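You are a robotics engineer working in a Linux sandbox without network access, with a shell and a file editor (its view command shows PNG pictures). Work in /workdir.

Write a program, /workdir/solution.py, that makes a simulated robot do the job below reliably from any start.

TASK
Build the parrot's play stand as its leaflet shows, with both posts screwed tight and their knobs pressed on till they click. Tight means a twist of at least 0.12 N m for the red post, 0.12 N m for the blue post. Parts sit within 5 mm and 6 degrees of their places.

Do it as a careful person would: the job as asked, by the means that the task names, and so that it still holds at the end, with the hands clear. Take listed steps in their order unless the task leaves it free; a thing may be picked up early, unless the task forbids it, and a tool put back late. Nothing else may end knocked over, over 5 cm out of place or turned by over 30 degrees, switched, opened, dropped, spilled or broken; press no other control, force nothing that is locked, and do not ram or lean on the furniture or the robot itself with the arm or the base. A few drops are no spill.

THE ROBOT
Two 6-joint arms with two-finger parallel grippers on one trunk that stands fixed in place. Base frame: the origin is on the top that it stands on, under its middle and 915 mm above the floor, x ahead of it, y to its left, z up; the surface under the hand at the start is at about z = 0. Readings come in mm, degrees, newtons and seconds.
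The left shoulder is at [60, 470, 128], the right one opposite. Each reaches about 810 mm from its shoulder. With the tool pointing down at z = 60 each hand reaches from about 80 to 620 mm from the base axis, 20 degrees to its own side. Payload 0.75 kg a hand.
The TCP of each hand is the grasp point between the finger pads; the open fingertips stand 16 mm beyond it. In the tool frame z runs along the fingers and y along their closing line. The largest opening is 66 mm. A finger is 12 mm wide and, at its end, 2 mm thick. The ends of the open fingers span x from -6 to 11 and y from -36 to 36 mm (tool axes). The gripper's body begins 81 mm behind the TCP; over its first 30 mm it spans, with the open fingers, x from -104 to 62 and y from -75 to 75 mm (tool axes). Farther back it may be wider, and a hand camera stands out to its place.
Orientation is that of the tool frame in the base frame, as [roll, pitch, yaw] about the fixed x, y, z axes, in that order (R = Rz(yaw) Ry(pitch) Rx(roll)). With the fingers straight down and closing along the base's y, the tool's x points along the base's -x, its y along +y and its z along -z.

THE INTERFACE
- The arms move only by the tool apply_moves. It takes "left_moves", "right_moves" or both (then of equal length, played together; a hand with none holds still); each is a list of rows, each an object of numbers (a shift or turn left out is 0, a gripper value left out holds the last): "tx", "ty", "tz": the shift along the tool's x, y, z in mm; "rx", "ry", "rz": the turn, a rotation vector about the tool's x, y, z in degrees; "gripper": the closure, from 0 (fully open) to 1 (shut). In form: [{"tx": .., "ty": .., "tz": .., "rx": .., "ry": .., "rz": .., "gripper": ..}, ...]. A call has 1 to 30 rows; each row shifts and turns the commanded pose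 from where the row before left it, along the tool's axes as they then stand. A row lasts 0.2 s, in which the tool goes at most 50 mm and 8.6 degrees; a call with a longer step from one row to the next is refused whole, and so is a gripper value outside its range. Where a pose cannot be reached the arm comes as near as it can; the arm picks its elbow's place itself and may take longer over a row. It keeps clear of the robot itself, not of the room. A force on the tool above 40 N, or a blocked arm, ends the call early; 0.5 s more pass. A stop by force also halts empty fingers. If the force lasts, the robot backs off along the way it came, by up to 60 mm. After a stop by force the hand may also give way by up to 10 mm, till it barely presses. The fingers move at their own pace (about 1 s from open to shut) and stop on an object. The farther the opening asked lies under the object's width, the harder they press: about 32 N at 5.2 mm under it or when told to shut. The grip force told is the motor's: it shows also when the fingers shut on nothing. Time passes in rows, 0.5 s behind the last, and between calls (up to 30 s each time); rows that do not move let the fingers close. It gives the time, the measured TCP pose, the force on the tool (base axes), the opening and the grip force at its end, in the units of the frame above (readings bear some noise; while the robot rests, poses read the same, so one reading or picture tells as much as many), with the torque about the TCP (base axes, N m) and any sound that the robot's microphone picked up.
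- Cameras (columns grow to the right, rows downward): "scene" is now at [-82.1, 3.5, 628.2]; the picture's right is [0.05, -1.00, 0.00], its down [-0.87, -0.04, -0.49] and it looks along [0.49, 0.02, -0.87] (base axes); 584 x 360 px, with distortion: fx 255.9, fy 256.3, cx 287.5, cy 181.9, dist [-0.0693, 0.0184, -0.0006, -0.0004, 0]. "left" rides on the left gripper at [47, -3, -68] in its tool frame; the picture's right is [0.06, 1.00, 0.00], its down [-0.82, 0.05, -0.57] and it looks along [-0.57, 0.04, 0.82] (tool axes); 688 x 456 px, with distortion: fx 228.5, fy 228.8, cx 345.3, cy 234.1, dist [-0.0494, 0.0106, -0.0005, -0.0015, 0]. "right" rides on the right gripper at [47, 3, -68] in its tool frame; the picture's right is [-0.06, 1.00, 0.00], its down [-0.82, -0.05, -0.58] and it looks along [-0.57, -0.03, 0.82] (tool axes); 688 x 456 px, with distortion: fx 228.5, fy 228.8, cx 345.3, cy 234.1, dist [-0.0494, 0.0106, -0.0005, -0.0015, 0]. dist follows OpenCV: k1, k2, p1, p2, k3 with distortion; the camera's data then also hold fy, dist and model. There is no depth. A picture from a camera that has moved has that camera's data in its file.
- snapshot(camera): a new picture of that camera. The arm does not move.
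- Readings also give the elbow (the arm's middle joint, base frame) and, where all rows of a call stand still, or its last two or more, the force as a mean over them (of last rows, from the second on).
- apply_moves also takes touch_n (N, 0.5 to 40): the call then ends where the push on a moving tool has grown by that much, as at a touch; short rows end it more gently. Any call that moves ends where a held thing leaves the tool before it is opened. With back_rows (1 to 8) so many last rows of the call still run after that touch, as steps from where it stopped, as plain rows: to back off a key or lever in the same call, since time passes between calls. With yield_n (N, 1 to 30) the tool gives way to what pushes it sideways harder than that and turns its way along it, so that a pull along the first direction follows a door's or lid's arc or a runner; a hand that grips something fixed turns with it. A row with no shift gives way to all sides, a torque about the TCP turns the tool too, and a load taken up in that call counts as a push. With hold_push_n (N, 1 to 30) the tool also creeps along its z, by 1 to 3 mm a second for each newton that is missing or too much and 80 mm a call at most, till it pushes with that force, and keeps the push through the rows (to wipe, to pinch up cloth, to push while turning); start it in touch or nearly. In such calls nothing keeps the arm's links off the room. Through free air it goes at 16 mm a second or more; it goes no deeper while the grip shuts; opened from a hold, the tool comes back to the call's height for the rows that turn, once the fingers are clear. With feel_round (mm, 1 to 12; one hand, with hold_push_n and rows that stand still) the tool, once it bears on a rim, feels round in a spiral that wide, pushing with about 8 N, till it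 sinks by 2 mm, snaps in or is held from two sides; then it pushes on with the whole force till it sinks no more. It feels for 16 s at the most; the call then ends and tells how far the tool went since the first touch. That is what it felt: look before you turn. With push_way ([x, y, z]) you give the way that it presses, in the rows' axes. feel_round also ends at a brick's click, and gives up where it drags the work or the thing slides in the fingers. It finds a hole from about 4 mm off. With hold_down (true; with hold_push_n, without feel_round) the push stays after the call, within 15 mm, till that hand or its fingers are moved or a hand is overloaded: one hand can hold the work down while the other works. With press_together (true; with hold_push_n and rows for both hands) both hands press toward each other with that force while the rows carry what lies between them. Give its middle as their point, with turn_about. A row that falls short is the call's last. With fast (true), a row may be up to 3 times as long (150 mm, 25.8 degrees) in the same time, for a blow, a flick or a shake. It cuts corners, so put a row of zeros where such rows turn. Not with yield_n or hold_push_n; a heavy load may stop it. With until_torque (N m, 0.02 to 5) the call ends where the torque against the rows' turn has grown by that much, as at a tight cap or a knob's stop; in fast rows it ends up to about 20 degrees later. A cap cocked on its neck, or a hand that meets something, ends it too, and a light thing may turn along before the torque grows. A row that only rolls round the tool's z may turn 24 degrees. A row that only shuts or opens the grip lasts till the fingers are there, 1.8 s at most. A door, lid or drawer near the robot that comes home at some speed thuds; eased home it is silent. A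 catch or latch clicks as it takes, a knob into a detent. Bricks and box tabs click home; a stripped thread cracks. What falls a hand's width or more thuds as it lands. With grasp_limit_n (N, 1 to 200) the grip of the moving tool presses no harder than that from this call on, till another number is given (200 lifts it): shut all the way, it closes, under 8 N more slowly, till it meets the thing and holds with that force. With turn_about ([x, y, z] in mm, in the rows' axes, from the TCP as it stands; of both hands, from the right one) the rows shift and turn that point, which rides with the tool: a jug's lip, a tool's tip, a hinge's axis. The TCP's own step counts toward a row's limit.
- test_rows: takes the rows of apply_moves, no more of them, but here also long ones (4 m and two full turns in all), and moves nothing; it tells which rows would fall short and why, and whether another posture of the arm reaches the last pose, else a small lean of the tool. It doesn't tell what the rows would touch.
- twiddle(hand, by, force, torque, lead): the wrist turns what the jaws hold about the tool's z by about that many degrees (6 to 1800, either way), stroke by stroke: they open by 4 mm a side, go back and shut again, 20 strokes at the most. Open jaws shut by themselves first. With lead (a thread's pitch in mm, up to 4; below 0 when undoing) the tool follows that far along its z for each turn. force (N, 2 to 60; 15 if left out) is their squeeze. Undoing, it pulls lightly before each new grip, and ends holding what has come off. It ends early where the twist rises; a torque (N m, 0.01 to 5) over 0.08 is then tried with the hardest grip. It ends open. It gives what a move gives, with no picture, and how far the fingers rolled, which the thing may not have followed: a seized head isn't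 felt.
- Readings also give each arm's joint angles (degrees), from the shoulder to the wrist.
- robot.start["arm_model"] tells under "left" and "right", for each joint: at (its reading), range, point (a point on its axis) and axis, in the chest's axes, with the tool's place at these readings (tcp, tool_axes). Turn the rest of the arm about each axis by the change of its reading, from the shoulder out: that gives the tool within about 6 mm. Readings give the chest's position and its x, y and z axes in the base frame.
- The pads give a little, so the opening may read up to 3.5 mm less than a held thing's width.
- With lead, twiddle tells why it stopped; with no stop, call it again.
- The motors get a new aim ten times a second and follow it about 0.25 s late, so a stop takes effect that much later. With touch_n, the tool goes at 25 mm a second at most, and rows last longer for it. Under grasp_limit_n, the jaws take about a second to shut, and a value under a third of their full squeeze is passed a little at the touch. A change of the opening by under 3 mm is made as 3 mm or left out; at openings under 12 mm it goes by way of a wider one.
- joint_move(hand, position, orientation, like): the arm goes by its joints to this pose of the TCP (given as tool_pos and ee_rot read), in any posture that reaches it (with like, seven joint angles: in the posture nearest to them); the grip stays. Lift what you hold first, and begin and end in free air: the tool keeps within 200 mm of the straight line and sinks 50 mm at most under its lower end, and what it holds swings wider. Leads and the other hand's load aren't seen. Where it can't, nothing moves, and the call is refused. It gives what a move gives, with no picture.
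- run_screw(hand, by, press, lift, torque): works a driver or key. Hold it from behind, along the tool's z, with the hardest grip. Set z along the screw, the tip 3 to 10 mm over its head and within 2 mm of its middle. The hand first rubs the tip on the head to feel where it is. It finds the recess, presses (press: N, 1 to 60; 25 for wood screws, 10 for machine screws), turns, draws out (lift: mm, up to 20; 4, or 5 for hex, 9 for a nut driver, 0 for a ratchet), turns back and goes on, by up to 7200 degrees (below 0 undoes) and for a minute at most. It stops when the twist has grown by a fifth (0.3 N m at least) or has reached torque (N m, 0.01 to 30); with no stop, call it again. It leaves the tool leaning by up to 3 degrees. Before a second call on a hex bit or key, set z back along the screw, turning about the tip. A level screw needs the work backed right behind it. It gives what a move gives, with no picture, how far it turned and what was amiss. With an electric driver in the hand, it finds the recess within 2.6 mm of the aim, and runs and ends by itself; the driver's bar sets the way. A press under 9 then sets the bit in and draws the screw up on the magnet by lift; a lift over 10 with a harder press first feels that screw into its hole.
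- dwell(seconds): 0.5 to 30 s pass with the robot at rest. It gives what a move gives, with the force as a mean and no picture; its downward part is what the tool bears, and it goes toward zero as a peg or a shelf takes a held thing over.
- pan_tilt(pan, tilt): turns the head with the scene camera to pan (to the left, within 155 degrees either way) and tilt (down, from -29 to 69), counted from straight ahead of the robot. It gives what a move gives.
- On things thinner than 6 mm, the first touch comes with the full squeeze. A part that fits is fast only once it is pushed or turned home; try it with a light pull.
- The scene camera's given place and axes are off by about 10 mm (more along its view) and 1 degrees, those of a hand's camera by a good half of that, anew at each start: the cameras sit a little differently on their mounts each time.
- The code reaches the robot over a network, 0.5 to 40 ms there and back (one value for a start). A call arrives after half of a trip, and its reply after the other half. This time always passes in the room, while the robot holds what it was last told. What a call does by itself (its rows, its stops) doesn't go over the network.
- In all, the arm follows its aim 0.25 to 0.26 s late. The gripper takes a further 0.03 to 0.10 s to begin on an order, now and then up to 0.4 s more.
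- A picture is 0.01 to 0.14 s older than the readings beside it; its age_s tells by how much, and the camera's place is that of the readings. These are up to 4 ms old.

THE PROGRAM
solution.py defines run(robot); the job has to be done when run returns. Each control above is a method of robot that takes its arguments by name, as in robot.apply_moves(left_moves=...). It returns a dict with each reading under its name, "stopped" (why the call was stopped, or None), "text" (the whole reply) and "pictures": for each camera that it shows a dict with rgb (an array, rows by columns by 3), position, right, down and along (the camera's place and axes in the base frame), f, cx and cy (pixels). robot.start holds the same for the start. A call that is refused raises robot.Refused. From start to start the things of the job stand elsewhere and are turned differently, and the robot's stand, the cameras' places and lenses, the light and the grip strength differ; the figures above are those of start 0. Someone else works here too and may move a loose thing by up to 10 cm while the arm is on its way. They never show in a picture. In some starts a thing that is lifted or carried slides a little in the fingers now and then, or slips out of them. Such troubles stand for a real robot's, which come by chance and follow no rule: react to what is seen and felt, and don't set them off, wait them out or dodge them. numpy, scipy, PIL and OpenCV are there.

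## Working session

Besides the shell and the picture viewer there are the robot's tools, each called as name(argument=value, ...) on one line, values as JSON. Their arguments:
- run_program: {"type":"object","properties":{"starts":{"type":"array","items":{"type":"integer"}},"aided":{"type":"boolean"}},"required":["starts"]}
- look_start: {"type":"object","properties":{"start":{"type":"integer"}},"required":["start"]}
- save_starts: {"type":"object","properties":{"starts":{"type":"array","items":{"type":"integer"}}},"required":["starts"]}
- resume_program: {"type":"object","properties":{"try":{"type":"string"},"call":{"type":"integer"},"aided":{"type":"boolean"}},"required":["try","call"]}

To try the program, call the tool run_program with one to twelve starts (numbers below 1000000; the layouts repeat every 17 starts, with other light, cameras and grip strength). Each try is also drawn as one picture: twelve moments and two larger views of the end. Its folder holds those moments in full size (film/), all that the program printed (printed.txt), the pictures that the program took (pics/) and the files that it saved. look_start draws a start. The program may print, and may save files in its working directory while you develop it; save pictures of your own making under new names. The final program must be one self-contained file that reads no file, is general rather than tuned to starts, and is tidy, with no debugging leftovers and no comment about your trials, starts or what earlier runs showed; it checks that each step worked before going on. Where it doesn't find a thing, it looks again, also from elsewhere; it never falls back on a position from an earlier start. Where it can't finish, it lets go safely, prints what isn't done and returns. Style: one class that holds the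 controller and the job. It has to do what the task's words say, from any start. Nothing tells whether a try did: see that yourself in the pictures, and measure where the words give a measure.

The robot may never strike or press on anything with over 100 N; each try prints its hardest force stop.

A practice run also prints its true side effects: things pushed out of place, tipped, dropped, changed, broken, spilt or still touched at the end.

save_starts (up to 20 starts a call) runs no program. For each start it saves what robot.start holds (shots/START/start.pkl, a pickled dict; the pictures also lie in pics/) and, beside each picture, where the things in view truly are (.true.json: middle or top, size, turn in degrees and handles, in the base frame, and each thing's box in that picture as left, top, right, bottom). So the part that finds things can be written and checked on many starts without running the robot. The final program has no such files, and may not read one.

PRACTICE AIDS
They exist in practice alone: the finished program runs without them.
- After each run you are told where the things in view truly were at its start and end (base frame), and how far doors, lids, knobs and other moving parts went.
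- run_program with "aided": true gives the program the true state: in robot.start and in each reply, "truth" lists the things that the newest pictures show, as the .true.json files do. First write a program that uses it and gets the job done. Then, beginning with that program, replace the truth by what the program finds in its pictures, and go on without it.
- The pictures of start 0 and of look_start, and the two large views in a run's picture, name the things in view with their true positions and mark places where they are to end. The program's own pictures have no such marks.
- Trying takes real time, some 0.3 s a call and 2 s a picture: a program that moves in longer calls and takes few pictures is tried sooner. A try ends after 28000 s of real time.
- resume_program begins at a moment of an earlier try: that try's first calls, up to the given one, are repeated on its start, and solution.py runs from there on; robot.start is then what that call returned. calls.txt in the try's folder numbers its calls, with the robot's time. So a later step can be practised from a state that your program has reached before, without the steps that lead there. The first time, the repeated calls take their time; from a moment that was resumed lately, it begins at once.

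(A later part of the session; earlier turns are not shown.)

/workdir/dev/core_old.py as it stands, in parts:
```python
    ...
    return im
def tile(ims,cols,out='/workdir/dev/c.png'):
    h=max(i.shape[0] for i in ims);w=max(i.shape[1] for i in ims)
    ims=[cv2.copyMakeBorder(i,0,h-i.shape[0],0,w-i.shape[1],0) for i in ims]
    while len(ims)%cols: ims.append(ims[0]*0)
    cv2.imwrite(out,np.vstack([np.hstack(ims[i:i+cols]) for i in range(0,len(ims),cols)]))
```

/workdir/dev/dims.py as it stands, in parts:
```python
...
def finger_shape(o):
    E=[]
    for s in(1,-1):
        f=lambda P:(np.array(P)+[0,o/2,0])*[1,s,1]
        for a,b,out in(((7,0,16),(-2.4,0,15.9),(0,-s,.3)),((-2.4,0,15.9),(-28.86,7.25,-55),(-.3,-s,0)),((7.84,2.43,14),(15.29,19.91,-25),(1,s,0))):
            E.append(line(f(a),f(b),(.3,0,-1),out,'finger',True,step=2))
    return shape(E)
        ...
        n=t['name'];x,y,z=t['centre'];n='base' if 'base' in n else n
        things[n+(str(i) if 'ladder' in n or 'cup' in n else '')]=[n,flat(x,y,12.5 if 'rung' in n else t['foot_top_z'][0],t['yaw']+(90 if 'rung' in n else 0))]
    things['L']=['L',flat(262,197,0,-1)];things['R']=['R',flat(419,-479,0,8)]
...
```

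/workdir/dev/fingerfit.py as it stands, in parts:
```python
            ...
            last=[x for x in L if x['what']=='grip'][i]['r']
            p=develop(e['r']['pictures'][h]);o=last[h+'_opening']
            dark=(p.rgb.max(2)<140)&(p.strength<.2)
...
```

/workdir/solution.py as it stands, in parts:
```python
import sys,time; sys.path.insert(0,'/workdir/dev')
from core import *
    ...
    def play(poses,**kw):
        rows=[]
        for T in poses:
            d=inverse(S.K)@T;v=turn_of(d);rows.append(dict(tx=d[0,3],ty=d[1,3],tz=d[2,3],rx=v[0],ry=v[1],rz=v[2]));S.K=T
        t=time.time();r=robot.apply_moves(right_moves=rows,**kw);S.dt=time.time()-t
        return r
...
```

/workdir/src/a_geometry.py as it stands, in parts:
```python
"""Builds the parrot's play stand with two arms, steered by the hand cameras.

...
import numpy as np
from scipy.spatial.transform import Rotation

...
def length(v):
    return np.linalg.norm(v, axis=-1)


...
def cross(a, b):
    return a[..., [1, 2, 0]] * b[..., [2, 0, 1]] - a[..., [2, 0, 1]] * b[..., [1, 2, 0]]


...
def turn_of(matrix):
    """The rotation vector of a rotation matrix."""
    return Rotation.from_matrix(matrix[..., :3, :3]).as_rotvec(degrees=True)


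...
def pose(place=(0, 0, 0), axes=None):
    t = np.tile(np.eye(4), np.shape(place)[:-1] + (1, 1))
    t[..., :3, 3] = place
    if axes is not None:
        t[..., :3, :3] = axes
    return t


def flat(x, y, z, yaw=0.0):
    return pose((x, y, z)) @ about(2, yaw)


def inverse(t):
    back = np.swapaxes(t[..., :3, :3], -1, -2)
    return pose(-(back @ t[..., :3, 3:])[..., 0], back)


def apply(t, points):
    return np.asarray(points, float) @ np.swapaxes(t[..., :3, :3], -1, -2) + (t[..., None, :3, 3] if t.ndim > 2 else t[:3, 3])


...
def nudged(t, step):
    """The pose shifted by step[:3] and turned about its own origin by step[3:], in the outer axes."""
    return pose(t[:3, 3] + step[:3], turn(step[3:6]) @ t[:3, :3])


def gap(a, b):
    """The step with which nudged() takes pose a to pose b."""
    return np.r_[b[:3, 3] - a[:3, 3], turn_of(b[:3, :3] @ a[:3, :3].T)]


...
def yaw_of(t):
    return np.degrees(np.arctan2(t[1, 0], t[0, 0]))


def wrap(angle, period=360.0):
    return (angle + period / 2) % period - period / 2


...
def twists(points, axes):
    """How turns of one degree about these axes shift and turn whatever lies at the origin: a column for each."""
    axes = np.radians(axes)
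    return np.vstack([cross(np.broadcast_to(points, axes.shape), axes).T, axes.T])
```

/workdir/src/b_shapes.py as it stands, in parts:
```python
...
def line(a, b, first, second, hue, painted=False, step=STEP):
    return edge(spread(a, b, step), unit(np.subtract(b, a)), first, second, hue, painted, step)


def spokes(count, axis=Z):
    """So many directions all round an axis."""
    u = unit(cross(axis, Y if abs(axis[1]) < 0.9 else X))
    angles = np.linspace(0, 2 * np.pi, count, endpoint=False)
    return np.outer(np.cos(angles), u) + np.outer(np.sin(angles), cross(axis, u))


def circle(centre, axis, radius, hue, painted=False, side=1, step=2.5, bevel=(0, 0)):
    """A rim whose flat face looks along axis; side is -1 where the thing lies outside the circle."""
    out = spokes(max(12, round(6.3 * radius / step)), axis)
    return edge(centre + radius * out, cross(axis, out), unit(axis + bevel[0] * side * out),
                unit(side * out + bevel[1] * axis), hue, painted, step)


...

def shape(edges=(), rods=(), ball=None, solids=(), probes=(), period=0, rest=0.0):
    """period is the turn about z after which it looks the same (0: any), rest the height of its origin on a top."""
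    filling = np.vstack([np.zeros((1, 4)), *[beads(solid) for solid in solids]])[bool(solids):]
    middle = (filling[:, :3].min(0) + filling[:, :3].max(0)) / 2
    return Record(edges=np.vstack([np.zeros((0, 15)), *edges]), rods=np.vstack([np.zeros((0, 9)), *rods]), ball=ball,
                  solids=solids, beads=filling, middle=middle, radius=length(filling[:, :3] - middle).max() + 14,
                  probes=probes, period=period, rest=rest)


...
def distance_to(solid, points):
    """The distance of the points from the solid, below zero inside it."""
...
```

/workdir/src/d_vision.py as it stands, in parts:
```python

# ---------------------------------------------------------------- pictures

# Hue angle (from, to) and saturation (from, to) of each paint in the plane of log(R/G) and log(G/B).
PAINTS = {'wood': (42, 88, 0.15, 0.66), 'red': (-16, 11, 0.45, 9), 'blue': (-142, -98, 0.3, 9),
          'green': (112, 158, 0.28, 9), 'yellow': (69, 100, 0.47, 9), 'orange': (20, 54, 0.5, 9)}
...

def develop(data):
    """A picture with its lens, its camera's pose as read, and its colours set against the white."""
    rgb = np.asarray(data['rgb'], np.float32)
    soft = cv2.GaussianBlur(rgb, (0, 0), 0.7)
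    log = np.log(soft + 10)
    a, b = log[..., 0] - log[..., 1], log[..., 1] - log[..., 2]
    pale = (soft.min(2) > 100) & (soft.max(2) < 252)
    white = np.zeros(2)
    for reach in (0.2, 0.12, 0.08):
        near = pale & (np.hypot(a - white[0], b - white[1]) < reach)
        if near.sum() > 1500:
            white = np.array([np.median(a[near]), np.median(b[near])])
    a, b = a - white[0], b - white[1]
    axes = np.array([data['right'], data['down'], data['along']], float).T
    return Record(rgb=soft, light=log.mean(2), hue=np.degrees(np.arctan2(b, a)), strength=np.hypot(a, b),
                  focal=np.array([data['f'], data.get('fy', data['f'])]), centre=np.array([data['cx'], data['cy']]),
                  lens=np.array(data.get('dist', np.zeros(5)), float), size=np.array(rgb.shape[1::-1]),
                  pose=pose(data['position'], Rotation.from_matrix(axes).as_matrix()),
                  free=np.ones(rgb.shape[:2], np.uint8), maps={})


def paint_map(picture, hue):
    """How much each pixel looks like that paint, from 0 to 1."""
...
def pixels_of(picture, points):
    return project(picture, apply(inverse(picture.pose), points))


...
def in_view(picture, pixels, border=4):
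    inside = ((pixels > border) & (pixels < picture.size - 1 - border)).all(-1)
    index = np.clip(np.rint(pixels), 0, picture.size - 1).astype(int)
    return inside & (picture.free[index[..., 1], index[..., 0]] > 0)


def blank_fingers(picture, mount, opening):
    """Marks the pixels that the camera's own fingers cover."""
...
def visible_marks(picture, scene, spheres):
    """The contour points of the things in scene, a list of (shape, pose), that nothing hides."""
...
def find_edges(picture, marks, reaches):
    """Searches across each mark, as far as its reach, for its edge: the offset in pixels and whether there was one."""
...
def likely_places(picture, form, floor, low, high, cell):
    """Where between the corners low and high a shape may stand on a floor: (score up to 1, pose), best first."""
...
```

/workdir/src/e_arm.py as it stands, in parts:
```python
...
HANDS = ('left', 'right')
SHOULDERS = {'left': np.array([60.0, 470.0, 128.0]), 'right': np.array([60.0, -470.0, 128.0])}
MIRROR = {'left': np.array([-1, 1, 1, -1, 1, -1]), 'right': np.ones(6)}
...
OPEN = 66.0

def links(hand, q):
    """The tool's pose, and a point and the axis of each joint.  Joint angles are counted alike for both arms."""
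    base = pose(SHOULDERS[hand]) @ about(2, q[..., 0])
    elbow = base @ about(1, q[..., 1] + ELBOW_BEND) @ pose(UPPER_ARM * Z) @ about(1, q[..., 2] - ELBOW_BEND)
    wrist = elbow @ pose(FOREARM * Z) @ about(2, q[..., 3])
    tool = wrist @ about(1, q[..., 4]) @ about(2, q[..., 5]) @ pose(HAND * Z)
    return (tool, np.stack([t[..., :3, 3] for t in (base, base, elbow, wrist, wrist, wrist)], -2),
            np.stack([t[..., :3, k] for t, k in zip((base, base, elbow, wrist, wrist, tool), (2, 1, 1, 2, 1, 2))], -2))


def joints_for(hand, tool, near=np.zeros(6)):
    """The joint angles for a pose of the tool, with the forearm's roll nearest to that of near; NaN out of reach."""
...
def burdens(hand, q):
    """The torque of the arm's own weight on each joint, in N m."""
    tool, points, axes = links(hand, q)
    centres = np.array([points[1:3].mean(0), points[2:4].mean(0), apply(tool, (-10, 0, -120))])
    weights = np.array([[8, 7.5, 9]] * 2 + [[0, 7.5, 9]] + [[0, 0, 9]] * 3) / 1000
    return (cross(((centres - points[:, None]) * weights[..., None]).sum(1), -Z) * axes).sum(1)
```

```bash
cd /workdir; cat > src/f_belief.py <<'E'


# ---------------------------------------------------------------- the controller and the job

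PLAY = np.array([0.8, 0.8, 0.8, 0.15, 0.15, 0.15])  # how far a tool may lie from where its arm's model puts it
MISFIT = np.array([0.12, 0.12, 0.12, 0.0012, 0.0012, 0.0012, 0.35])  # of a shape in one picture: mm, radians, pixels
WORK_AREA = np.array([[70.0, -630.0], [500.0, 450.0]])


class PlayStandBuilder:
    """Keeps a belief about the arms, cameras and parts, corrects it from pictures, and builds the stand.

    The belief is a tree of nodes, each with its pose in its parent's frame, and one covariance over all of them.
    """

    def __init__(self, robot):
        self.robot = robot
        self.reading = robot.start
        self.covariance = np.zeros((0, 0))
        self.nodes = []
        self.arms = {hand: self.new_arm(hand) for hand in HANDS}
        self.cameras = {hand: arm.camera for hand, arm in self.arms.items()}
        self.cameras['scene'] = self.new_node(None, camera_pose(robot.start['pictures']['scene']), (9, 9, 11, 1, 1, 1))
        self.things = {name: self.new_node(None, None, np.zeros(6), name=name, form=form, built=False, share=0.0, shown=0.0)
                       for name, form in kit().items()}
        self.base = self.things['base']

    # ------------------------------------------------------------ belief

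    def new_unknowns(self, spreads):
        count = len(self.covariance)
        self.covariance = np.pad(self.covariance, (0, len(spreads)))
        self.covariance[count:, count:] = np.diag(np.square(spreads))
        return np.arange(count, count + len(spreads))

    def new_node(self, parent, place, spreads, arm=None, **more):
        self.nodes.append(Record(parent=parent, place=place, at=self.new_unknowns(spreads), arm=arm, **more))
        return self.nodes[-1]

    def new_arm(self, hand):
        """An arm's unknowns: its stand, each joint's offset and sag, the play that is left, and the camera's mount."""
        told = tool_pose(self.reading, hand)
        arm = Record(hand=hand, q=joints_of(self.reading, hand), aim=told, held=None, opening=OPEN, errors=np.zeros(12),
                     at=self.new_unknowns([1.2, 1.2, 1.2, 2.2, 2.2, 2.5, 0, 0.12, 0.2, 0.5, 0.5, 0]),
                     mount=inverse(told) @ camera_pose(self.robot.start['pictures'][hand]))
        stand = self.new_node(None, pose(SHOULDERS[hand]), (2, 2, 2, 0.3, 0.3, 0))
        arm.tool = self.new_node(stand, np.eye(4), PLAY, arm)
        arm.camera = self.new_node(arm.tool, arm.mount, (6, 6, 6, 0.5, 0.5, 0.5))
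        return arm

    def locate(self, node):
        """The pose of a node, and how each unknown would shift and turn it (as a twist about the origin)."""
        outer, slopes = self.locate(node.parent) if node.parent else (np.eye(4), np.zeros((6, len(self.covariance))))
        if node.arm:
            arm, load = node.arm, burdens(node.arm.hand, node.arm.q)
            outer = outer @ pose(-SHOULDERS[arm.hand])
            tool, points, axes = links(arm.hand, arm.q + arm.errors[:6] + arm.errors[6:] * load)
            joints = twists(apply(outer, points), axes @ outer[:3, :3].T)
            slopes[:, arm.at] = np.c_[joints, joints * load]
            outer = outer @ tool
        place = outer @ node.place
        slopes[:3, node.at[:3]] = outer[:3, :3]
        slopes[:, node.at[3:]] = twists(place[:3, 3], outer[:3, :3].T)
        return place, slopes

    def where(self, node):
        return self.locate(node)[0]

    def known(self):
        return [thing for thing in self.things.values() if thing.place is not None]

    def put(self, thing, place, spreads, parent=None):
        """Starts the belief about a thing afresh; place and spreads are in the frame of its new parent."""
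        thing.parent, thing.place = parent, place
        self.covariance[thing.at] = self.covariance[:, thing.at] = 0
        self.loosen(thing, spreads)

    def loosen(self, node, spreads):
        self.covariance[node.at, node.at] += np.square(spreads)

    def correct(self, change):
        for node in self.nodes:
            if node.place is not None:
                node.place = nudged(node.place, change[node.at])
        for arm in self.arms.values():
            arm.errors = arm.errors + change[arm.at]

    def follow(self, arm, told, near):
        """Takes in a new reading of a tool's pose; the farther it went, the less is known of its play."""
        step = gap(links(arm.hand, arm.q)[0], told)
        q = joints_for(arm.hand, told, near)
        arm.q = q if np.abs(q - near).max() < 5 else near
        kept = np.exp(-(length(step[:3]) + 3 * length(step[3:])) / 250)
        arm.tool.place = nudged(np.eye(4), kept * gap(np.eye(4), arm.tool.place))
        self.covariance[arm.tool.at] *= kept
        self.covariance[:, arm.tool.at] *= kept
        self.loosen(arm.tool, PLAY * np.sqrt(1 - kept ** 2))

    def note(self, reading):
        self.reading = reading
        for hand, arm in self.arms.items():
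            self.follow(arm, tool_pose(reading, hand), joints_of(reading, hand))
            arm.opening = max(reading[hand + '_opening'], 0.0)
        return reading

    # ------------------------------------------------------------ seeing

    def study(self, camera, picture, things, spheres):
        """Corrects the belief so that the things lie on their edges in the picture.

        Each thing is left with how many of its edge points showed and the share of them that matched.
        """
        change, trusted, count = np.zeros(len(self.covariance)), np.ones(len(things)), len(things)
        for rounds in range(12):
            picture.pose, eye_slopes = self.locate(camera)
            places, slopes = zip(*[self.locate(thing) for thing in things])
            marks = visible_marks(picture, [(thing.form, place) for thing, place in zip(things, places)], spheres)
            owned = (marks.owners == np.arange(count)[:, None]).astype(float)
            if not len(marks.points):
                shown = share = np.zeros(count)
                break
            middles = np.array([apply(place, thing.form.middle) for thing, place in zip(things, places)])
            moves = np.array(slopes) - eye_slopes
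            moves[:, :3] += np.cross(moves[:, 3:], middles[:, :, None], axis=1)
            linked = moves.reshape(6 * count, -1) @ self.covariance
            expected = linked @ moves.reshape(6 * count, -1).T
            grain = np.maximum(0.4 * length(marks.slopes), 1.0)
            rates = np.c_[marks.slopes, cross(marks.points - middles[marks.owners], marks.slopes), grain]
            own = expected.reshape(count, 6, count, 6)[np.arange(count), :, np.arange(count)]
            scatter = np.sqrt(np.abs(np.einsum('ni,nij,nj->n', rates[:, :6], own[marks.owners], rates[:, :6])))
            extra = np.minimum(3 * scatter, 45) * 0.6 ** rounds
            reaches = 2 * grain + extra
            offsets, found = find_edges(picture, marks, reaches)
            last = rounds > 0 and np.percentile(extra / grain, 95) < 1.2 or rounds == 11
            misses, so_far = -offsets, (moves @ change).ravel()
            for narrowing in (2, 3, 4, 5, 5):
                widths = np.maximum(reaches / narrowing, 0.6 * grain)
                weights = (found * marks.weights * trusted[marks.owners] / np.maximum(widths, 0.9 * grain) ** 2
                           / (1 + (misses / widths) ** 2) ** 1.5)
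                firm = ((owned * weights) @ (rates[:, :, None] * rates[:, None]).reshape(-1, 49)).reshape(-1, 7, 7)
                pull = ((owned * weights * offsets) @ rates)[..., None]
                eased = np.linalg.solve(np.eye(7) + firm * MISFIT ** 2, np.concatenate([firm, pull], 2))
                firm = block_diag(*eased[:, :6, :6])
                gain = np.linalg.inv(np.eye(6 * count) + firm @ expected)
                total = linked.T @ gain @ (firm @ so_far + eased[:, :6, 7].ravel())
                misses = ((moves @ (total - change))[marks.owners] * rates[:, :6]).sum(1) - offsets
                shown = owned @ marks.weights
                share = owned @ (marks.weights * found * (np.abs(misses) < 1.1 * grain)) / np.maximum(shown, 1)
                if last and narrowing == 4:
                    trusted = (share > 0.3) & (shown > 4)
            self.correct(total - change)
            change = total
            if last:
                self.covariance -= linked.T @ gain @ firm @ linked
                self.covariance = (self.covariance + self.covariance.T) / 2
                break
        picture.pose = self.where(camera)
        for thing, thing.shown, thing.share in zip(things, shown, share):
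            thing.middle_in_view = in_view(picture, pixels_of(picture, apply(self.where(thing), thing.form.middle)))

    def take_picture(self, name, data=None):
        """A picture with its camera's believed pose; that of a hand has its own fingers blanked out."""
        picture = develop(data or self.robot.snapshot(camera=name)['pictures'][name])
        if name in HANDS:
            arm = self.arms[name]
            self.follow(arm, picture.pose @ inverse(arm.mount), arm.q)
            if arm.opening > OPEN - 1 and np.trace(self.covariance[np.ix_(arm.camera.at, arm.camera.at)]) > 0.25:
                fingers = Record(parent=arm.tool, place=np.eye(4), at=self.fixed, arm=None, form=finger_shape(OPEN))
                self.study(arm.camera, picture, [fingers], np.zeros((0, 4)))
            blank_fingers(picture, arm.camera.place, arm.opening)
        picture.pose = self.where(self.cameras[name])
        return picture

    def look(self, name, picture=None):
        picture = picture or self.take_picture(name)
        spheres = np.vstack([self.arm_spheres(arm) for hand, arm in self.arms.items() if hand != name])
        self.study(self.cameras[name], picture, self.known(), spheres)
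        return picture

    def arm_spheres(self, arm):
        return np.zeros((0, 4))
E
python3 - <<'E'
import re
p='/workdir/src/f_belief.py';s=open(p).read()
s=s.replace("        self.nodes = []\n","        self.nodes = []\n        self.fixed = self.new_unknowns(np.zeros(6))\n")
s=s.replace('''        for thing, thing.shown, thing.share in zip(things, shown, share):
            thing.middle_in_view = in_view(picture, pixels_of(picture, apply(self.where(thing), thing.form.middle)))
''','''        for k, thing in enumerate(things):
            thing.shown, thing.share = shown[k], share[k]
''')
open(p,'w').write(s)
p='/workdir/src/a_geometry.py';s=open(p).read()
s=s.replace("from scipy.spatial","from scipy.linalg import block_diag\nfrom scipy.spatial");open(p,'w').write(s)
p='/workdir/src/d_vision.py';s=open(p).read()
s=s.replace("def develop(data):",'''def camera_pose(data):
    return pose(data['position'], Rotation.from_matrix(np.array([data['right'], data['down'], data['along']]).T).as_matrix())


def develop(data):''')
s=s.replace("    axes = np.array([data['right'], data['down'], data['along']], float).T\n","")
s=s.replace('''                  pose=pose(data['position'], Rotation.from_matrix(axes).as_matrix()),
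                  free=''',"                  pose=camera_pose(data), free=");open(p,'w').write(s)
p='/workdir/src/e_arm.py';s=open(p).read()
s=s.replace("def links(",'''def tool_pose(reading, hand):
    return pose(reading[hand + '_tool_pos'], Rotation.from_euler('xyz', reading[hand + '_ee_rot'], degrees=True).as_matrix())


def joints_of(reading, hand):
    return np.delete(np.array(reading[hand + '_joint angles'], float), 2) * MIRROR[hand]


def links(''');open(p,'w').write(s)
E
cat > dev/build.py <<'E'
import glob
def build():
    s=''.join(open(f).read() for f in sorted(glob.glob('/workdir/src/[a-z]_*.py')))
    open('/workdir/dev/built.py','w').write(s)
    return s
if __name__=='__main__': build()
E
cat > dev/core.py <<'E'
import sys,os,pickle,json,time
sys.path.insert(0,'/workdir/dev')
if not os.environ.get('NOBUILD'):
    from build import build; build()
from built import *
np.set_printoptions(precision=2,suppress=True,linewidth=170)
def overlay(B,pic,name,scale=1.5,crop=None,label=None):
    im=cv2.resize(np.clip(pic.rgb,0,255).astype(np.uint8)[:,:,::-1],None,fx=scale,fy=scale,interpolation=cv2.INTER_CUBIC)
    sp=np.vstack([B.arm_spheres(a) for h,a in B.arms.items() if h!=name])
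    if B.known():
        m=visible_marks(pic,[(t.form,B.where(t)) for t in B.known()],sp)
        if len(m.points):
            g=np.maximum(0.4*length(m.slopes),1);off,f=find_edges(pic,m,2*g)
            for p,ok in zip(m.pixels,f&(np.abs(off)<1.1*g)):
                cv2.circle(im,tuple(np.rint(((p+.5)*scale-.5)*16).astype(int)),15,(0,255,0) if ok else (255,0,255),-1,cv2.LINE_AA,4)
    if crop: im=im[int(crop[1]*scale):int(crop[3]*scale),int(crop[0]*scale):int(crop[2]*scale)].copy()
    if label: cv2.putText(im,label,(5,20),0,0.6,(0,255,255),2)
    return im
def tile(ims,cols,out='/workdir/dev/c.png'):
    h=max(i.shape[0] for i in ims);w=max(i.shape[1] for i in ims)
    ims=[cv2.copyMakeBorder(i,0,h-i.shape[0],0,w-i.shape[1],0) for i in ims]
    while len(ims)%cols: ims.append(ims[0]*0)
    cv2.imwrite(out,np.vstack([np.hstack(ims[i:i+cols]) for i in range(0,len(ims),cols)]))
def truth_poses(truth):
    out={};n={}
    for t in truth:
        k=t['name'].replace('play stand ','').replace(' chew','').replace('ladder ','').replace('treat ','');x,y,z=t['centre']
        if k in('side','rung','cup'): n[k]=n.get(k,0)+1;k+=' %d'%n[k]
        out[k]=flat(x,y,12.3 if 'rung' in k else t['foot_top_z'][0],t['yaw']+(90 if 'rung' in k else 0))
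    return out
E
cat > dev/t_search.py <<'E'
from core import *
for s in range(17):
    st=pickle.load(open(f'/workdir/shots/{s}/start.pkl','rb'));T=truth_poses(json.load(open(f'/workdir/shots/{s}/pics/000_scene.true.json'))['things'])
    pic=develop(st['pictures']['scene']);out=[];t0=time.time()
    for name,form in kit().items():
        if name[-1] in '234': continue
        c=likely_places(pic,form,0 if name=='base' else 5,*WORK_AREA,3.0)
        tr=[P for k,P in T.items() if k.split()[0]==name.split()[0] and (k==name or name[-1]=='1')]
        if not tr: continue
        good=[];bad=0
        for sc,P in c:
            if any(length(P[:2,3]-Q[:2,3])<35 and (not form.period or abs(wrap(yaw_of(P)-yaw_of(Q),form.period))<12) for Q in tr) and len(good)<len(tr): good.append(sc)
            else: bad=max(bad,sc)
        out.append('%s %d/%d'%(name[:1]+name.split()[-1][:1],100*(min(good) if len(good)==len(tr) else 0),100*bad))
    print(s,' '.join(out),'%.1f'%(time.time()-t0))
E
python3 dev/t_search.py
```

```text
0 bb 62/51 rp 60/55 bp 83/44 rk 100/80 bk 100/71 yr 0/82 gr 99/0 pp 55/51 s1 0/60 r1 41/63 c1 57/100 0.7
1 bb 88/48 rp 68/68 bp 83/37 rk 100/66 bk 100/76 yr 93/0 gr 99/0 pp 84/54 s1 59/45 r1 58/76 c1 66/100 0.7
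2 bb 90/51 rp 83/34 bp 85/34 rk 100/73 bk 100/70 yr 94/0 gr 99/0 pp 88/54 s1 62/65 r1 87/79 c1 69/100 0.7
3 bb 96/59 rp 83/35 bp 83/36 rk 100/69 bk 100/73 yr 96/0 gr 99/0 pp 95/55 s1 61/65 r1 99/67 c1 60/100 0.8
4 bb 94/49 rp 83/68 bp 83/37 rk 100/77 bk 100/73 yr 99/0 gr 99/0 pp 94/60 s1 62/62 r1 89/75 c1 83/100 0.7
5 bb 92/52 rp 0/37 bp 68/36 rk 100/88 bk 100/76 yr 98/0 gr 99/0 pp 89/54 s1 0/65 r1 75/86 c1 58/100 0.7
6 bb 89/53 rp 83/37 bp 83/36 rk 100/69 bk 100/77 yr 97/0 gr 99/0 pp 90/59 s1 66/62 r1 82/74 c1 66/100 0.7
7 bb 73/46 rp 83/32 bp 83/33 rk 100/69 bk 99/70 yr 87/0 gr 99/0 pp 70/57 s1 0/64 r1 26/65 c1 71/100 0.7
8 bb 91/54 rp 83/35 bp 82/34 rk 100/61 bk 100/72 yr 95/0 gr 99/0 pp 96/54 s1 0/63 r1 84/74 c1 70/100 0.7
9 bb 96/49 rp 83/35 bp 83/38 rk 100/71 bk 100/70 yr 99/0 gr 99/0 pp 98/54 s1 0/67 r1 88/74 c1 56/100 0.7
10 bb 82/48 rp 22/37 bp 0/68 rk 100/94 bk 100/74 yr 0/78 gr 99/0 pp 62/53 s1 0/64 r1 27/66 c1 69/100 0.7
11 bb 91/54 rp 83/36 bp 82/35 rk 100/71 bk 100/81 yr 98/0 gr 99/0 pp 84/55 s1 61/64 r1 70/75 c1 80/100 0.7
12 bb 98/54 rp 64/71 bp 83/38 rk 100/73 bk 100/72 yr 98/0 gr 99/0 pp 89/56 s1 61/63 r1 87/77 c1 61/100 0.7
13 bb 88/46 rp 0/36 bp 65/38 rk 100/0 bk 100/71 yr 89/0 gr 99/0 pp 92/50 s1 0/63 r1 58/77 c1 67/100 0.7
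14 bb 78/47 rp 83/33 bp 83/33 rk 100/69 bk 100/75 yr 92/0 gr 99/0 pp 78/78 s1 61/60 r1 70/81 c1 62/100 0.7
15 bb 87/51 rp 56/55 bp 83/33 rk 99/71 bk 100/68 yr 93/0 gr 99/0 pp 81/57 s1 0/63 r1 39/74 c1 65/100 0.7
16 bb 93/49 rp 55/55 bp 83/32 rk 100/66 bk 100/73 yr 97/0 gr 99/0 pp 91/53 s1 63/63 r1 78/78 c1 76/100 0.7
```

```bash
cd /workdir; cat > dev/t2.py <<'E'
from core import *
ims=[]
for s in (7,10,15,9):
    st=pickle.load(open(f'/workdir/shots/{s}/start.pkl','rb'));T=truth_poses(json.load(open(f'/workdir/shots/{s}/pics/000_scene.true.json'))['things'])
    pic=develop(st['pictures']['scene'])
    im=np.clip(pic.rgb,0,255).astype(np.uint8)[:,:,::-1].copy()
    for k,P in T.items():
        u=pixels_of(pic,P[:3,3]);im[int(u[1]+.5),int(u[0]+.5)]=(255,0,255)
    m=np.stack([paint_map(pic,'yellow'),paint_map(pic,'wood'),paint_map(pic,'orange')],2)
    c=pixels_of(pic,np.array([300,-230,0.])).astype(int)
    for a in (im,(m*255).astype(np.uint8)): ims.append(cv2.resize(a[c[1]-65:c[1]+55,c[0]-120:c[0]+130],None,fx=3,fy=3,interpolation=cv2.INTER_NEAREST))
    for k in('rung 1','perch','base'):
        u=pixels_of(pic,apply(T[k],(0,0,0 if 'rung' in k else 18))).astype(int);w=(slice(u[1]-4,u[1]+5),slice(u[0]-6,u[0]+7));i=np.argmax(pic.strength[w]);print(s,k,pic.hue[w].ravel()[i],pic.strength[w].ravel()[i],pic.rgb[w].reshape(-1,3)[i])
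tile(ims,2)
E
python3 dev/t2.py
```

```text
7 rung 1 64.93727 0.18471137 [229.46 225.74 196.83]
7 perch 62.24297 0.19357175 [170.73 165.82 143.65]
7 base 66.21173 0.14234729 [236.61 237.89 215.71]
10 rung 1 66.97746 0.17669249 [222.85 203.83 173.05]
10 perch 66.56033 0.17008993 [246.75 226.11 193.46]
10 base 67.11287 0.28230858 [225.21 197.38 151.05]
15 rung 1 66.43461 0.19538681 [204.5  181.12 145.08]
15 perch 66.6311 0.19009125 [170.41 151.19 121.39]
15 base 68.00326 0.26769638 [193.68 167.5  124.41]
9 rung 1 63.73517 0.23909701 [207.95 185.92 151.53]
9 perch 67.15529 0.2453514 [214.73 194.15 156.36]
9 base 66.578 0.2119951 [219.05 200.37 166.93]
```

View /workdir/dev/c.png

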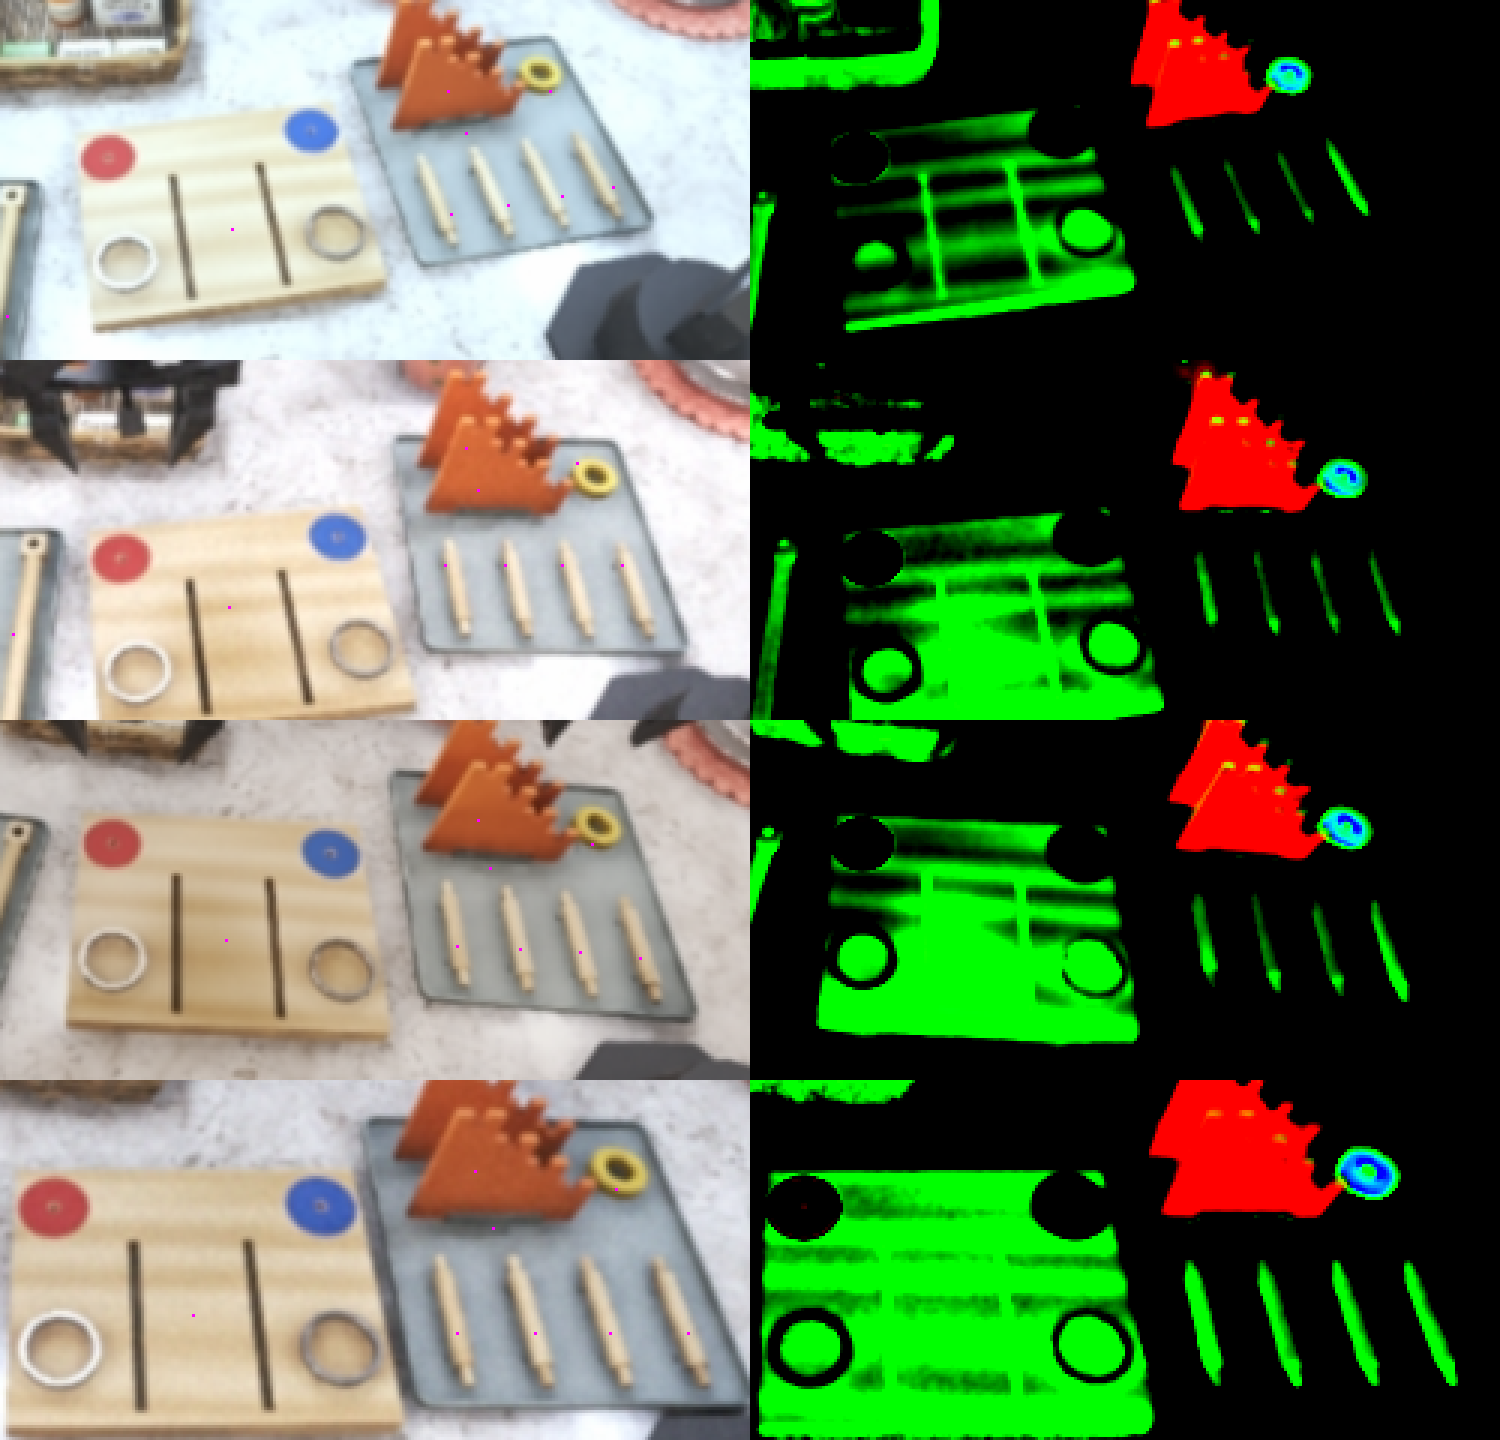

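```bash
cd /workdir; python3 - <<'E'
p='/workdir/src/d_vision.py';s=open(p).read()
s=s.replace("'wood': (42, 88, 0.15, 0.66)","'wood': (42, 88, 0.1, 0.66)");open(p,'w').write(s)
p='/workdir/src/f_belief.py';s=open(p).read()
s=s[:s.index("    def look(self")]+'''    def other_arms(self, name):
        return np.vstack([self.arm_spheres(arm) for hand, arm in self.arms.items() if hand != name])

    def look(self, name, picture=None):
        picture = picture or self.take_picture(name)
        self.study(self.cameras[name], picture, self.known(), self.other_arms(name))
        return picture

    def pin(self, name, picture, thing, found):
        """Corrects the belief so that the thing shows about where a search of the picture has found it."""
        points = thing.form.middle + (0.6 * thing.form.radius * spokes(4) if thing.form.period else np.zeros((1, 3)))
        place, slopes = self.locate(thing)
        slopes = slopes - self.locate(self.cameras[name])[1]
        misses = (pixels_of(picture, apply(found, points)) - pixels_of(picture, apply(place, points))).ravel()
        rates = np.vstack([(pixels_of(picture, point + np.eye(3)) - pixels_of(picture, point)).T
                           @ (slopes[:3] + np.cross(slopes[3:], point, axis=0)) for point in apply(place, points)])
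        noise = (4 if thing is self.base else 2.5) ** 2 * np.eye(len(misses))
        gain = self.covariance @ rates.T @ np.linalg.inv(rates @ self.covariance @ rates.T + noise)
        self.covariance -= gain @ rates @ self.covariance
        self.correct(gain @ misses)
        picture.pose = self.where(self.cameras[name])

    def memory(self):
        return ([(node.parent, node.place) for node in self.nodes], [arm.errors for arm in self.arms.values()],
                self.covariance.copy())

    def recall(self, memory):
        for node, (parent, place) in zip(self.nodes, memory[0]):
            node.parent, node.place = parent, place
        for arm, errors in zip(self.arms.values(), memory[1]):
            arm.errors = errors
        self.covariance = memory[2].copy()

    def find(self, name, picture, thing, area=WORK_AREA, floor=TRAY_FLOOR, slack=0.5, afresh=True):
        """Searches a picture for a thing that stands on a floor within the area, and tells whether it was there.

        Unless afresh, the thing is taken to be where it was and the camera to be off.
        """
        camera, before, best = self.cameras[name], self.memory(), (0.0, None)
        others = [other for other in self.known() if other is not thing]
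        spheres = np.vstack([self.other_arms(name), *[moved_spheres(self.where(other), other.form.beads)
                                                       for other in others if other is not self.base]])
        places = [(score, place) for score, place in likely_places(picture, thing.form, floor, *area, 2.0)[:40]
                  if score > 0.45 and (not afresh or self.room(moved_spheres(place, thing.form.beads), others) > -4)]
        for score, place in places[:4]:
            if afresh:
                self.put(thing, place, (100, 100, slack, 0.3, 0.3, 30 if thing.form.period else 0))
            self.pin(name, picture, thing, place)
            self.study(camera, picture, [thing], spheres)
            self.report('  cand', thing.name, name, round(float(score), 2), place[:2, 3], round(thing.share, 2), round(thing.shown))
            if thing.share > 0.5 and thing.shown > 10 and score * thing.share > best[0]:
                best = (score * thing.share, self.memory())
            self.recall(before)
            picture.pose = self.where(camera)
            if best[0] > 0.7:
                break
        if best[1]:
            self.recall(best[1])
            picture.pose = self.where(camera)
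        return best[1] is not None

    def room(self, spheres, things):
        """The least distance from the spheres to the things, for each set if there is a stack of sets."""
        least = np.full(spheres.shape[:-1], 60.0)
        for thing in things:
            points = apply(inverse(self.where(thing)), spheres[..., :3])
            near = length(points - thing.form.middle) < thing.form.radius + spheres[..., 3] + 25
            if near.any():
                distances = np.min([distance_to(solid, points[near]) for solid in thing.form.solids], 0)
                least[near] = np.minimum(least[near], distances - spheres[near][:, 3])
        return least.min(-1)

    def report(self, *words):
        print(*words)

    def arm_spheres(self, arm):
        return np.zeros((0, 4))
'''
open(p,'w').write(s)
p='/workdir/src/b_shapes.py';s=open(p).read()
s=s.replace("def shape(",'''def moved_spheres(t, spheres):
    centres = apply(t, spheres[:, :3])
    return np.concatenate([centres, np.broadcast_to(spheres[:, 3:], centres.shape[:-1] + (1,))], -1)


def shape(''');open(p,'w').write(s)
E
cat > dev/t3.py <<'E'
from core import *
L=pickle.load(open('/workdir/runs/004_start1/log.pkl','rb'))
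B=PlayStandBuilder(Record(start=L[0]['r']));TR=truth_poses(L[59]['r']['truth'])
pic=B.take_picture('scene',L[3]['r']['pictures']['scene'])
t0=time.time()
B.find('scene',pic,B.base,floor=0,slack=0.1)
for t in B.things.values():
    if t.name.split()[0] in('red','blue','green','yellow'): B.find('scene',pic,t)
B.look('scene',pic);print(time.time()-t0)
ims=[overlay(B,pic,'scene',2.2,(80,130,480,330))];first=True
def errs():
    o=[]
    for t in B.known():
        P=B.where(t);Q=min([v for k,v in TR.items() if k==t.name or t.name[-1].isdigit() and k[:3]==t.name[:3]],key=lambda Q:length(Q[:2,3]-P[:2,3]))
        o.append('%s %s'%(t.name,(P[:3,3]-Q[:3,3]).round(1)))
    print(' | '.join(o))
errs()
for i,e in enumerate(L[:67]):
    if e['what']=='go': B.note(e['r'])
    if e['what']=='snap' and e['cam']=='right':
        t0=time.time();pic=B.take_picture('right',e['r']['pictures']['right'])
        if first: B.find('right',pic,B.base,floor=0,afresh=False);first=False
        p0=B.where(B.arms['right'].tool);B.look('right',pic);t1=time.time()-t0
        print(i,'%.2f'%t1,gap(p0,B.where(B.arms['right'].tool)),' '.join('%s:%d/%d'%(t.name[0]+t.name.split()[-1][0],100*t.share,t.shown) for t in B.known() if t.shown>3))
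        if i in(5,36,38,40):
            for t in B.things.values():
                if t.place is None: B.find('right',pic,t)
        if i in(5,38,48): ims.append(overlay(B,pic,'right',1.3,(0,0,688,340)))
errs();print(B.arms['right'].errors,gap(B.arms['right'].mount,B.arms['right'].camera.place))
tile(ims,2)
E
python3 dev/t3.py 2>&1 | cut -c1-420
```

```text
  cand base scene 0.97 [250. -84.] 0.92 298
  cand red post scene 0.83 [322. 308.] 0.93 56
  cand blue post scene 0.83 [322. 234.] 0.97 53
  cand red knob scene 1.0 [242. 324.] 1.0 17
  cand blue knob scene 1.0 [242. 264.] 1.0 17
  cand yellow ring scene 0.9 [ 392. -482.] 0.94 24
  cand green ring scene 1.0 [236. 190.] 1.0 32
0.9003148078918457
base [-24.6  -7.    0. ] | red post [-27.3 -10.   -0. ] | blue post [-27.5  -8.9  -0. ] | red knob [-26.   -8.8  -0. ] | blue knob [-25.1  -8.1   0. ] | yellow ring [-23.   -7.4  -0. ] | green ring [-25.7  -8.    0. ]
  cand base right 0.85 [ 272. -118.] 0.97 408
5 0.65 [ 0.37  0.6   0.01  0.08 -0.2   0.01] bb:97/408 bp:72/23 yr:80/25 gr:98/59
  cand perch right 0.75 [274. 148.] 0.41 153
  cand perch right 0.75 [292. 148.] 0.36 166
  cand perch right 0.74 [258. 148.] 0.46 144
  cand perch right 0.74 [310. 148.] 0.05 194
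  cand side 1 right 0.54 [ 358. -350.] 0.34 90
  cand side 1 right 0.53 [ 398. -272.] 0.41 97
  cand side 1 right 0.53 [ 346. -322.] 0.0 90
  cand side 1 right 0.47 [ 460. -304.] 0.28 83
  cand side 2 right 0.54 [ 358. -350.] 0.34 90
  cand side 2 right 0.53 [ 398. -272.] 0.41 97
  cand side 2 right 0.53 [ 346. -322.] 0.0 90
  cand side 2 right 0.47 [ 460. -304.] 0.28 83
  cand rung 1 right 1.0 [ 248. -316.] 0.92 90
  cand rung 2 right 1.0 [ 260. -374.] 0.95 90
  cand rung 3 right 1.0 [ 268. -434.] 0.92 90
  cand rung 4 right 1.0 [ 282. -492.] 0.64 91
  cand rung 4 right 0.75 [250. 148.] 0.46 95
  cand rung 4 right 0.63 [318. 148.] 0.49 84
  cand rung 4 right 0.45 [ 484. -312.] 0.28 31
  cand cup 1 right 0.51 [346. 108.] 0.41 51
  cand cup 1 right 0.47 [494. -40.] 0.86 20
  cand cup 1 right 0.45 [ 214. -290.] 0.48 68
  cand cup 2 right 0.51 [346. 108.] 0.41 51
7 0.21 [ 2.34 -1.74 -0.33 -0.16 -0.06  0.35] bb:97/399 rp:100/12 bp:91/49 bk:91/17 gr:100/73 r1:66/93 r2:61/94 r3:63/88 r4:56/53 c1:66/37
9 0.18 [0.31 0.28 0.35 0.12 0.02 0.01] bb:99/383 gr:98/77 r1:60/80 r2:59/54 c1:40/55
11 0.15 [ 0.31 -0.25 -0.22  0.08  0.15 -0.03] bb:98/444 c1:54/27
13 0.17 [ 0.44 -0.18  0.11  0.11  0.04 -0.04] bb:94/343 bp:46/12 rk:71/8 bk:100/25 gr:100/43 c1:46/15
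15 0.17 [ 0.02 -0.08 -0.29  0.1   0.06  0.02] bb:93/337 rp:98/35 bp:100/79 rk:77/13 bk:100/17 gr:78/30 c1:22/17
17 0.14 [ 0.01 -0.5  -0.32  0.09  0.12  0.  ] bb:94/327 bp:86/27 c1:49/47
19 0.12 [-0.56 -1.13 -0.06 -0.01  0.04  0.04] bb:100/144 r1:78/38 r2:85/4
21 0.12 [ 0.15  1.29  0.07 -0.14  0.08  0.18] bb:94/256 r1:54/47 r2:29/25 c1:53/26
23 0.13 [-0.42 -0.09 -0.23 -0.14 -0.04  0.02] bb:86/319 r1:72/45 r2:49/26 c1:64/32
25 0.16 [ 0.83 -0.62 -0.48  0.03  0.01 -0.05] bb:97/238 rp:91/42 bp:85/47 gr:100/16
27 0.12 [-0.06 -0.42 -0.29 -0.08  0.06 -0.05] bb:98/162 gr:100/9
29 0.15 [0.64 0.64 0.76 0.01 0.07 0.01] bb:96/327 gr:100/18 c1:30/26
31 0.17 [-0.01  0.06  0.68  0.03 -0.06  0.04] bb:93/349 yr:86/37 r1:96/91 r2:99/90 r3:97/90 r4:97/90
33 0.14 [-0.35 -0.11  0.24 -0.01  0.01 -0.  ] bb:84/111 yr:93/61 r1:91/93 r2:90/96 r3:94/95 r4:95/63
35 0.14 [ 0.16  0.16 -0.19 -0.03  0.03  0.07] bb:37/37 yr:68/46 r1:90/61 r2:91/99 r3:82/72 r4:62/51
37 0.17 [ 0.85 -0.38  0.27  0.23  0.15  0.01] bb:80/174 bp:93/19 yr:80/25 r1:70/48 r2:82/87 r3:95/86 r4:100/72 c1:20/27
39 0.11 [-1.06  0.63  0.35  0.1   0.04  0.02] r2:95/106 r3:97/89 r4:71/77
41 0.13 [-0.33 -0.27 -0.44  0.02 -0.05 -0.02] bb:87/147 r1:91/60 r2:97/67 r3:96/75 r4:75/78
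43 0.13 [-0.22 -0.31 -0.28  0.01 -0.13 -0.  ] bb:89/129 yr:72/51 r1:89/38 r2:95/43 r3:90/53 r4:67/54 c1:55/35
45 0.16 [-0.24  0.02  0.2  -0.04  0.   -0.01] bb:94/328 yr:98/32 r1:99/65 r2:100/71 r3:98/82 r4:99/89
47 0.17 [ 0.11 -0.14  0.31 -0.04  0.03 -0.04] bb:94/310 yr:82/31 r1:89/68 r2:92/80 r3:96/86 r4:90/94
49 0.18 [ 0.52 -0.23  0.68  0.12  0.07 -0.  ] bb:84/264 rp:0/4 bp:73/22 rk:93/12 bk:100/14 yr:70/57 gr:91/24 r1:80/80 r2:93/93 r3:89/97 c1:34/33
51 0.13 [ 0.39 -0.53  0.35  0.07  0.06 -0.04] bb:83/93 yr:100/71 r1:68/92 r2:91/93 r3:95/68 r4:89/43
53 0.09 [-0.12 -0.36 -0.07 -0.02  0.    0.01] yr:92/78
55 0.13 [-0.14  0.08  0.07 -0.06  0.05  0.03] bb:70/51 yr:90/74 r3:94/9 r4:91/23 c1:36/7
57 0.16 [-0.04  0.26  0.14 -0.02 -0.05 -0.02] bb:92/375 yr:82/26 r1:93/87 r2:98/86 r3:99/86 r4:99/85
base [-8.   9.1  0.1] | red post [-20.9   9.2  -0.5] | blue post [-18.9  10.   -1.1] | red knob [-20.9   7.7  -0.1] | blue knob [-18.5   8.5   0.3] | yellow ring [ 4.1 13.3 -0.1] | green ring [-17.1   8.4   0.4] | rung 1 [-0.7  8.5  0. ] | rung 2 [ 0.9  9.2 -0.2] | rung 3 [ 2.6  9.  -0.3] | rung 4 [ 5.4  8.7 -0.3] | cup 1 [ 311.5 -273.4    0.3]
[ 0.71 -0.01  0.35  3.27 -1.45  1.98  0.   -0.01 -0.04  0.23  0.02  0.  ] [ 2.65 -2.8  -1.74 -0.23  0.07  0.2 ]
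```

View /workdir/dev/c.png

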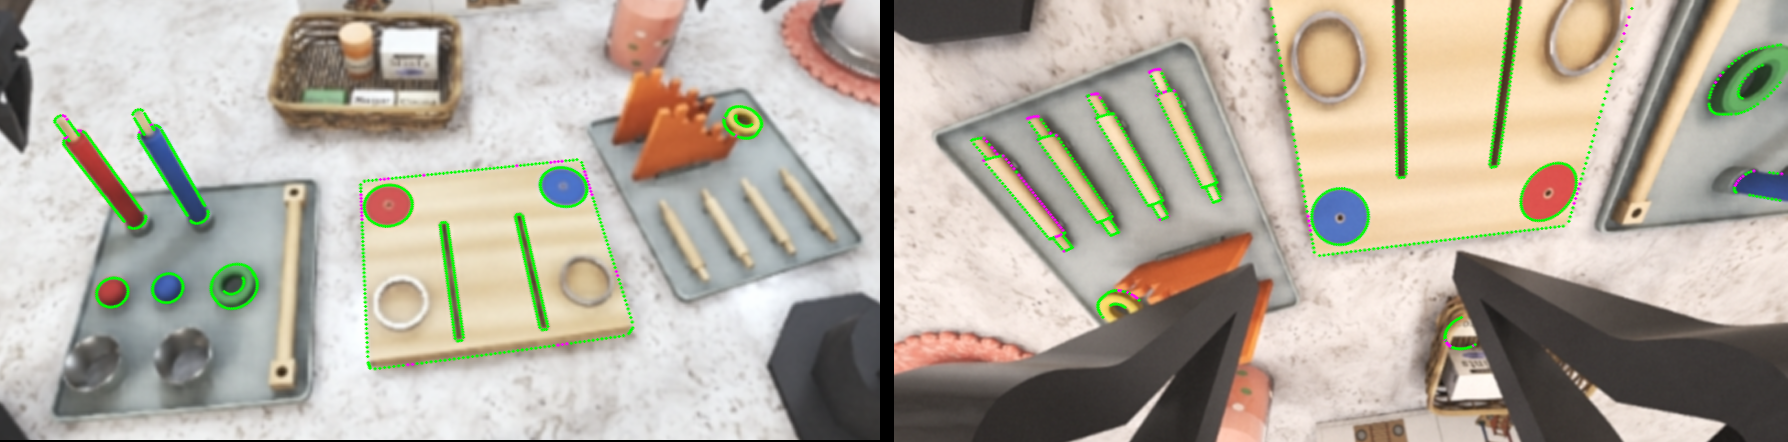

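```bash
cd /workdir; cat > solution.py <<'E'
import sys,time; sys.path.insert(0,'/workdir/dev')
from core import *
def run(robot):
    h='right'
    S=Record(K=None)
    def play(poses,**kw):
        rows=[]
        for T in poses:
            d=inverse(S.K)@T;v=turn_of(d);rows.append(dict(tx=d[0,3],ty=d[1,3],tz=d[2,3],rx=v[0],ry=v[1],rz=v[2]));S.K=T
        return robot.apply_moves(right_moves=rows,**kw)
    rng=np.random.default_rng(0);log=[]
    p=[320,-130,170]
    r=robot.joint_move(hand=h,position=p,orientation=[180,0,180]);S.K=pose(p,DOWN[:3,:3]);q0=joints_for(h,S.K)
    bias=np.array([0,-1.1,-.45,0,0,0])
    for i in range(200):
        q=joints_for(h,tool_pose(r,h))
        hold=1 if i<100 else 2
        A=rng.uniform(0.1,1,6)*np.array([.8,1.3,1.5,.8,.8,.8])*np.where(rng.uniform(-1.5,1.5,6)>q-q0,1,-1)*(1.4 if hold==1 else 1)
        r=play([links(h,q+bias+A)[0]]*hold+[links(h,q+bias)[0]])
        log.append((hold,A,joints_for(h,tool_pose(r,h))-q))
    pickle.dump(log,open('log.pkl','wb'))
E
cat > dev/p1.py <<'E'
from core import *
import glob
L=pickle.load(open(sorted(glob.glob('/workdir/runs/*/log.pkl'))[-1],'rb'))
ims=[]
for j in range(6):
    im=np.full((400,520,3),255,np.uint8)
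    for k in range(-4,5): cv2.line(im,(260+60*k,0),(260+60*k,400),(200,200,200) if k else (0,0,0));cv2.line(im,(0,200+50*k),(520,200+50*k),(200,200,200) if k else (0,0,0))
    for hold,A,d in L: cv2.circle(im,(int(260+120*A[j]),int(200-250*d[j])),2,(0,0,255) if hold==1 else (255,0,0),-1)
    cv2.putText(im,'J%d  x 0.5deg, y 0.2deg'%(j+1),(5,20),0,.6,(0,0,0));ims.append(im)
tile(ims,3)
E
```

```text
(no output)
```

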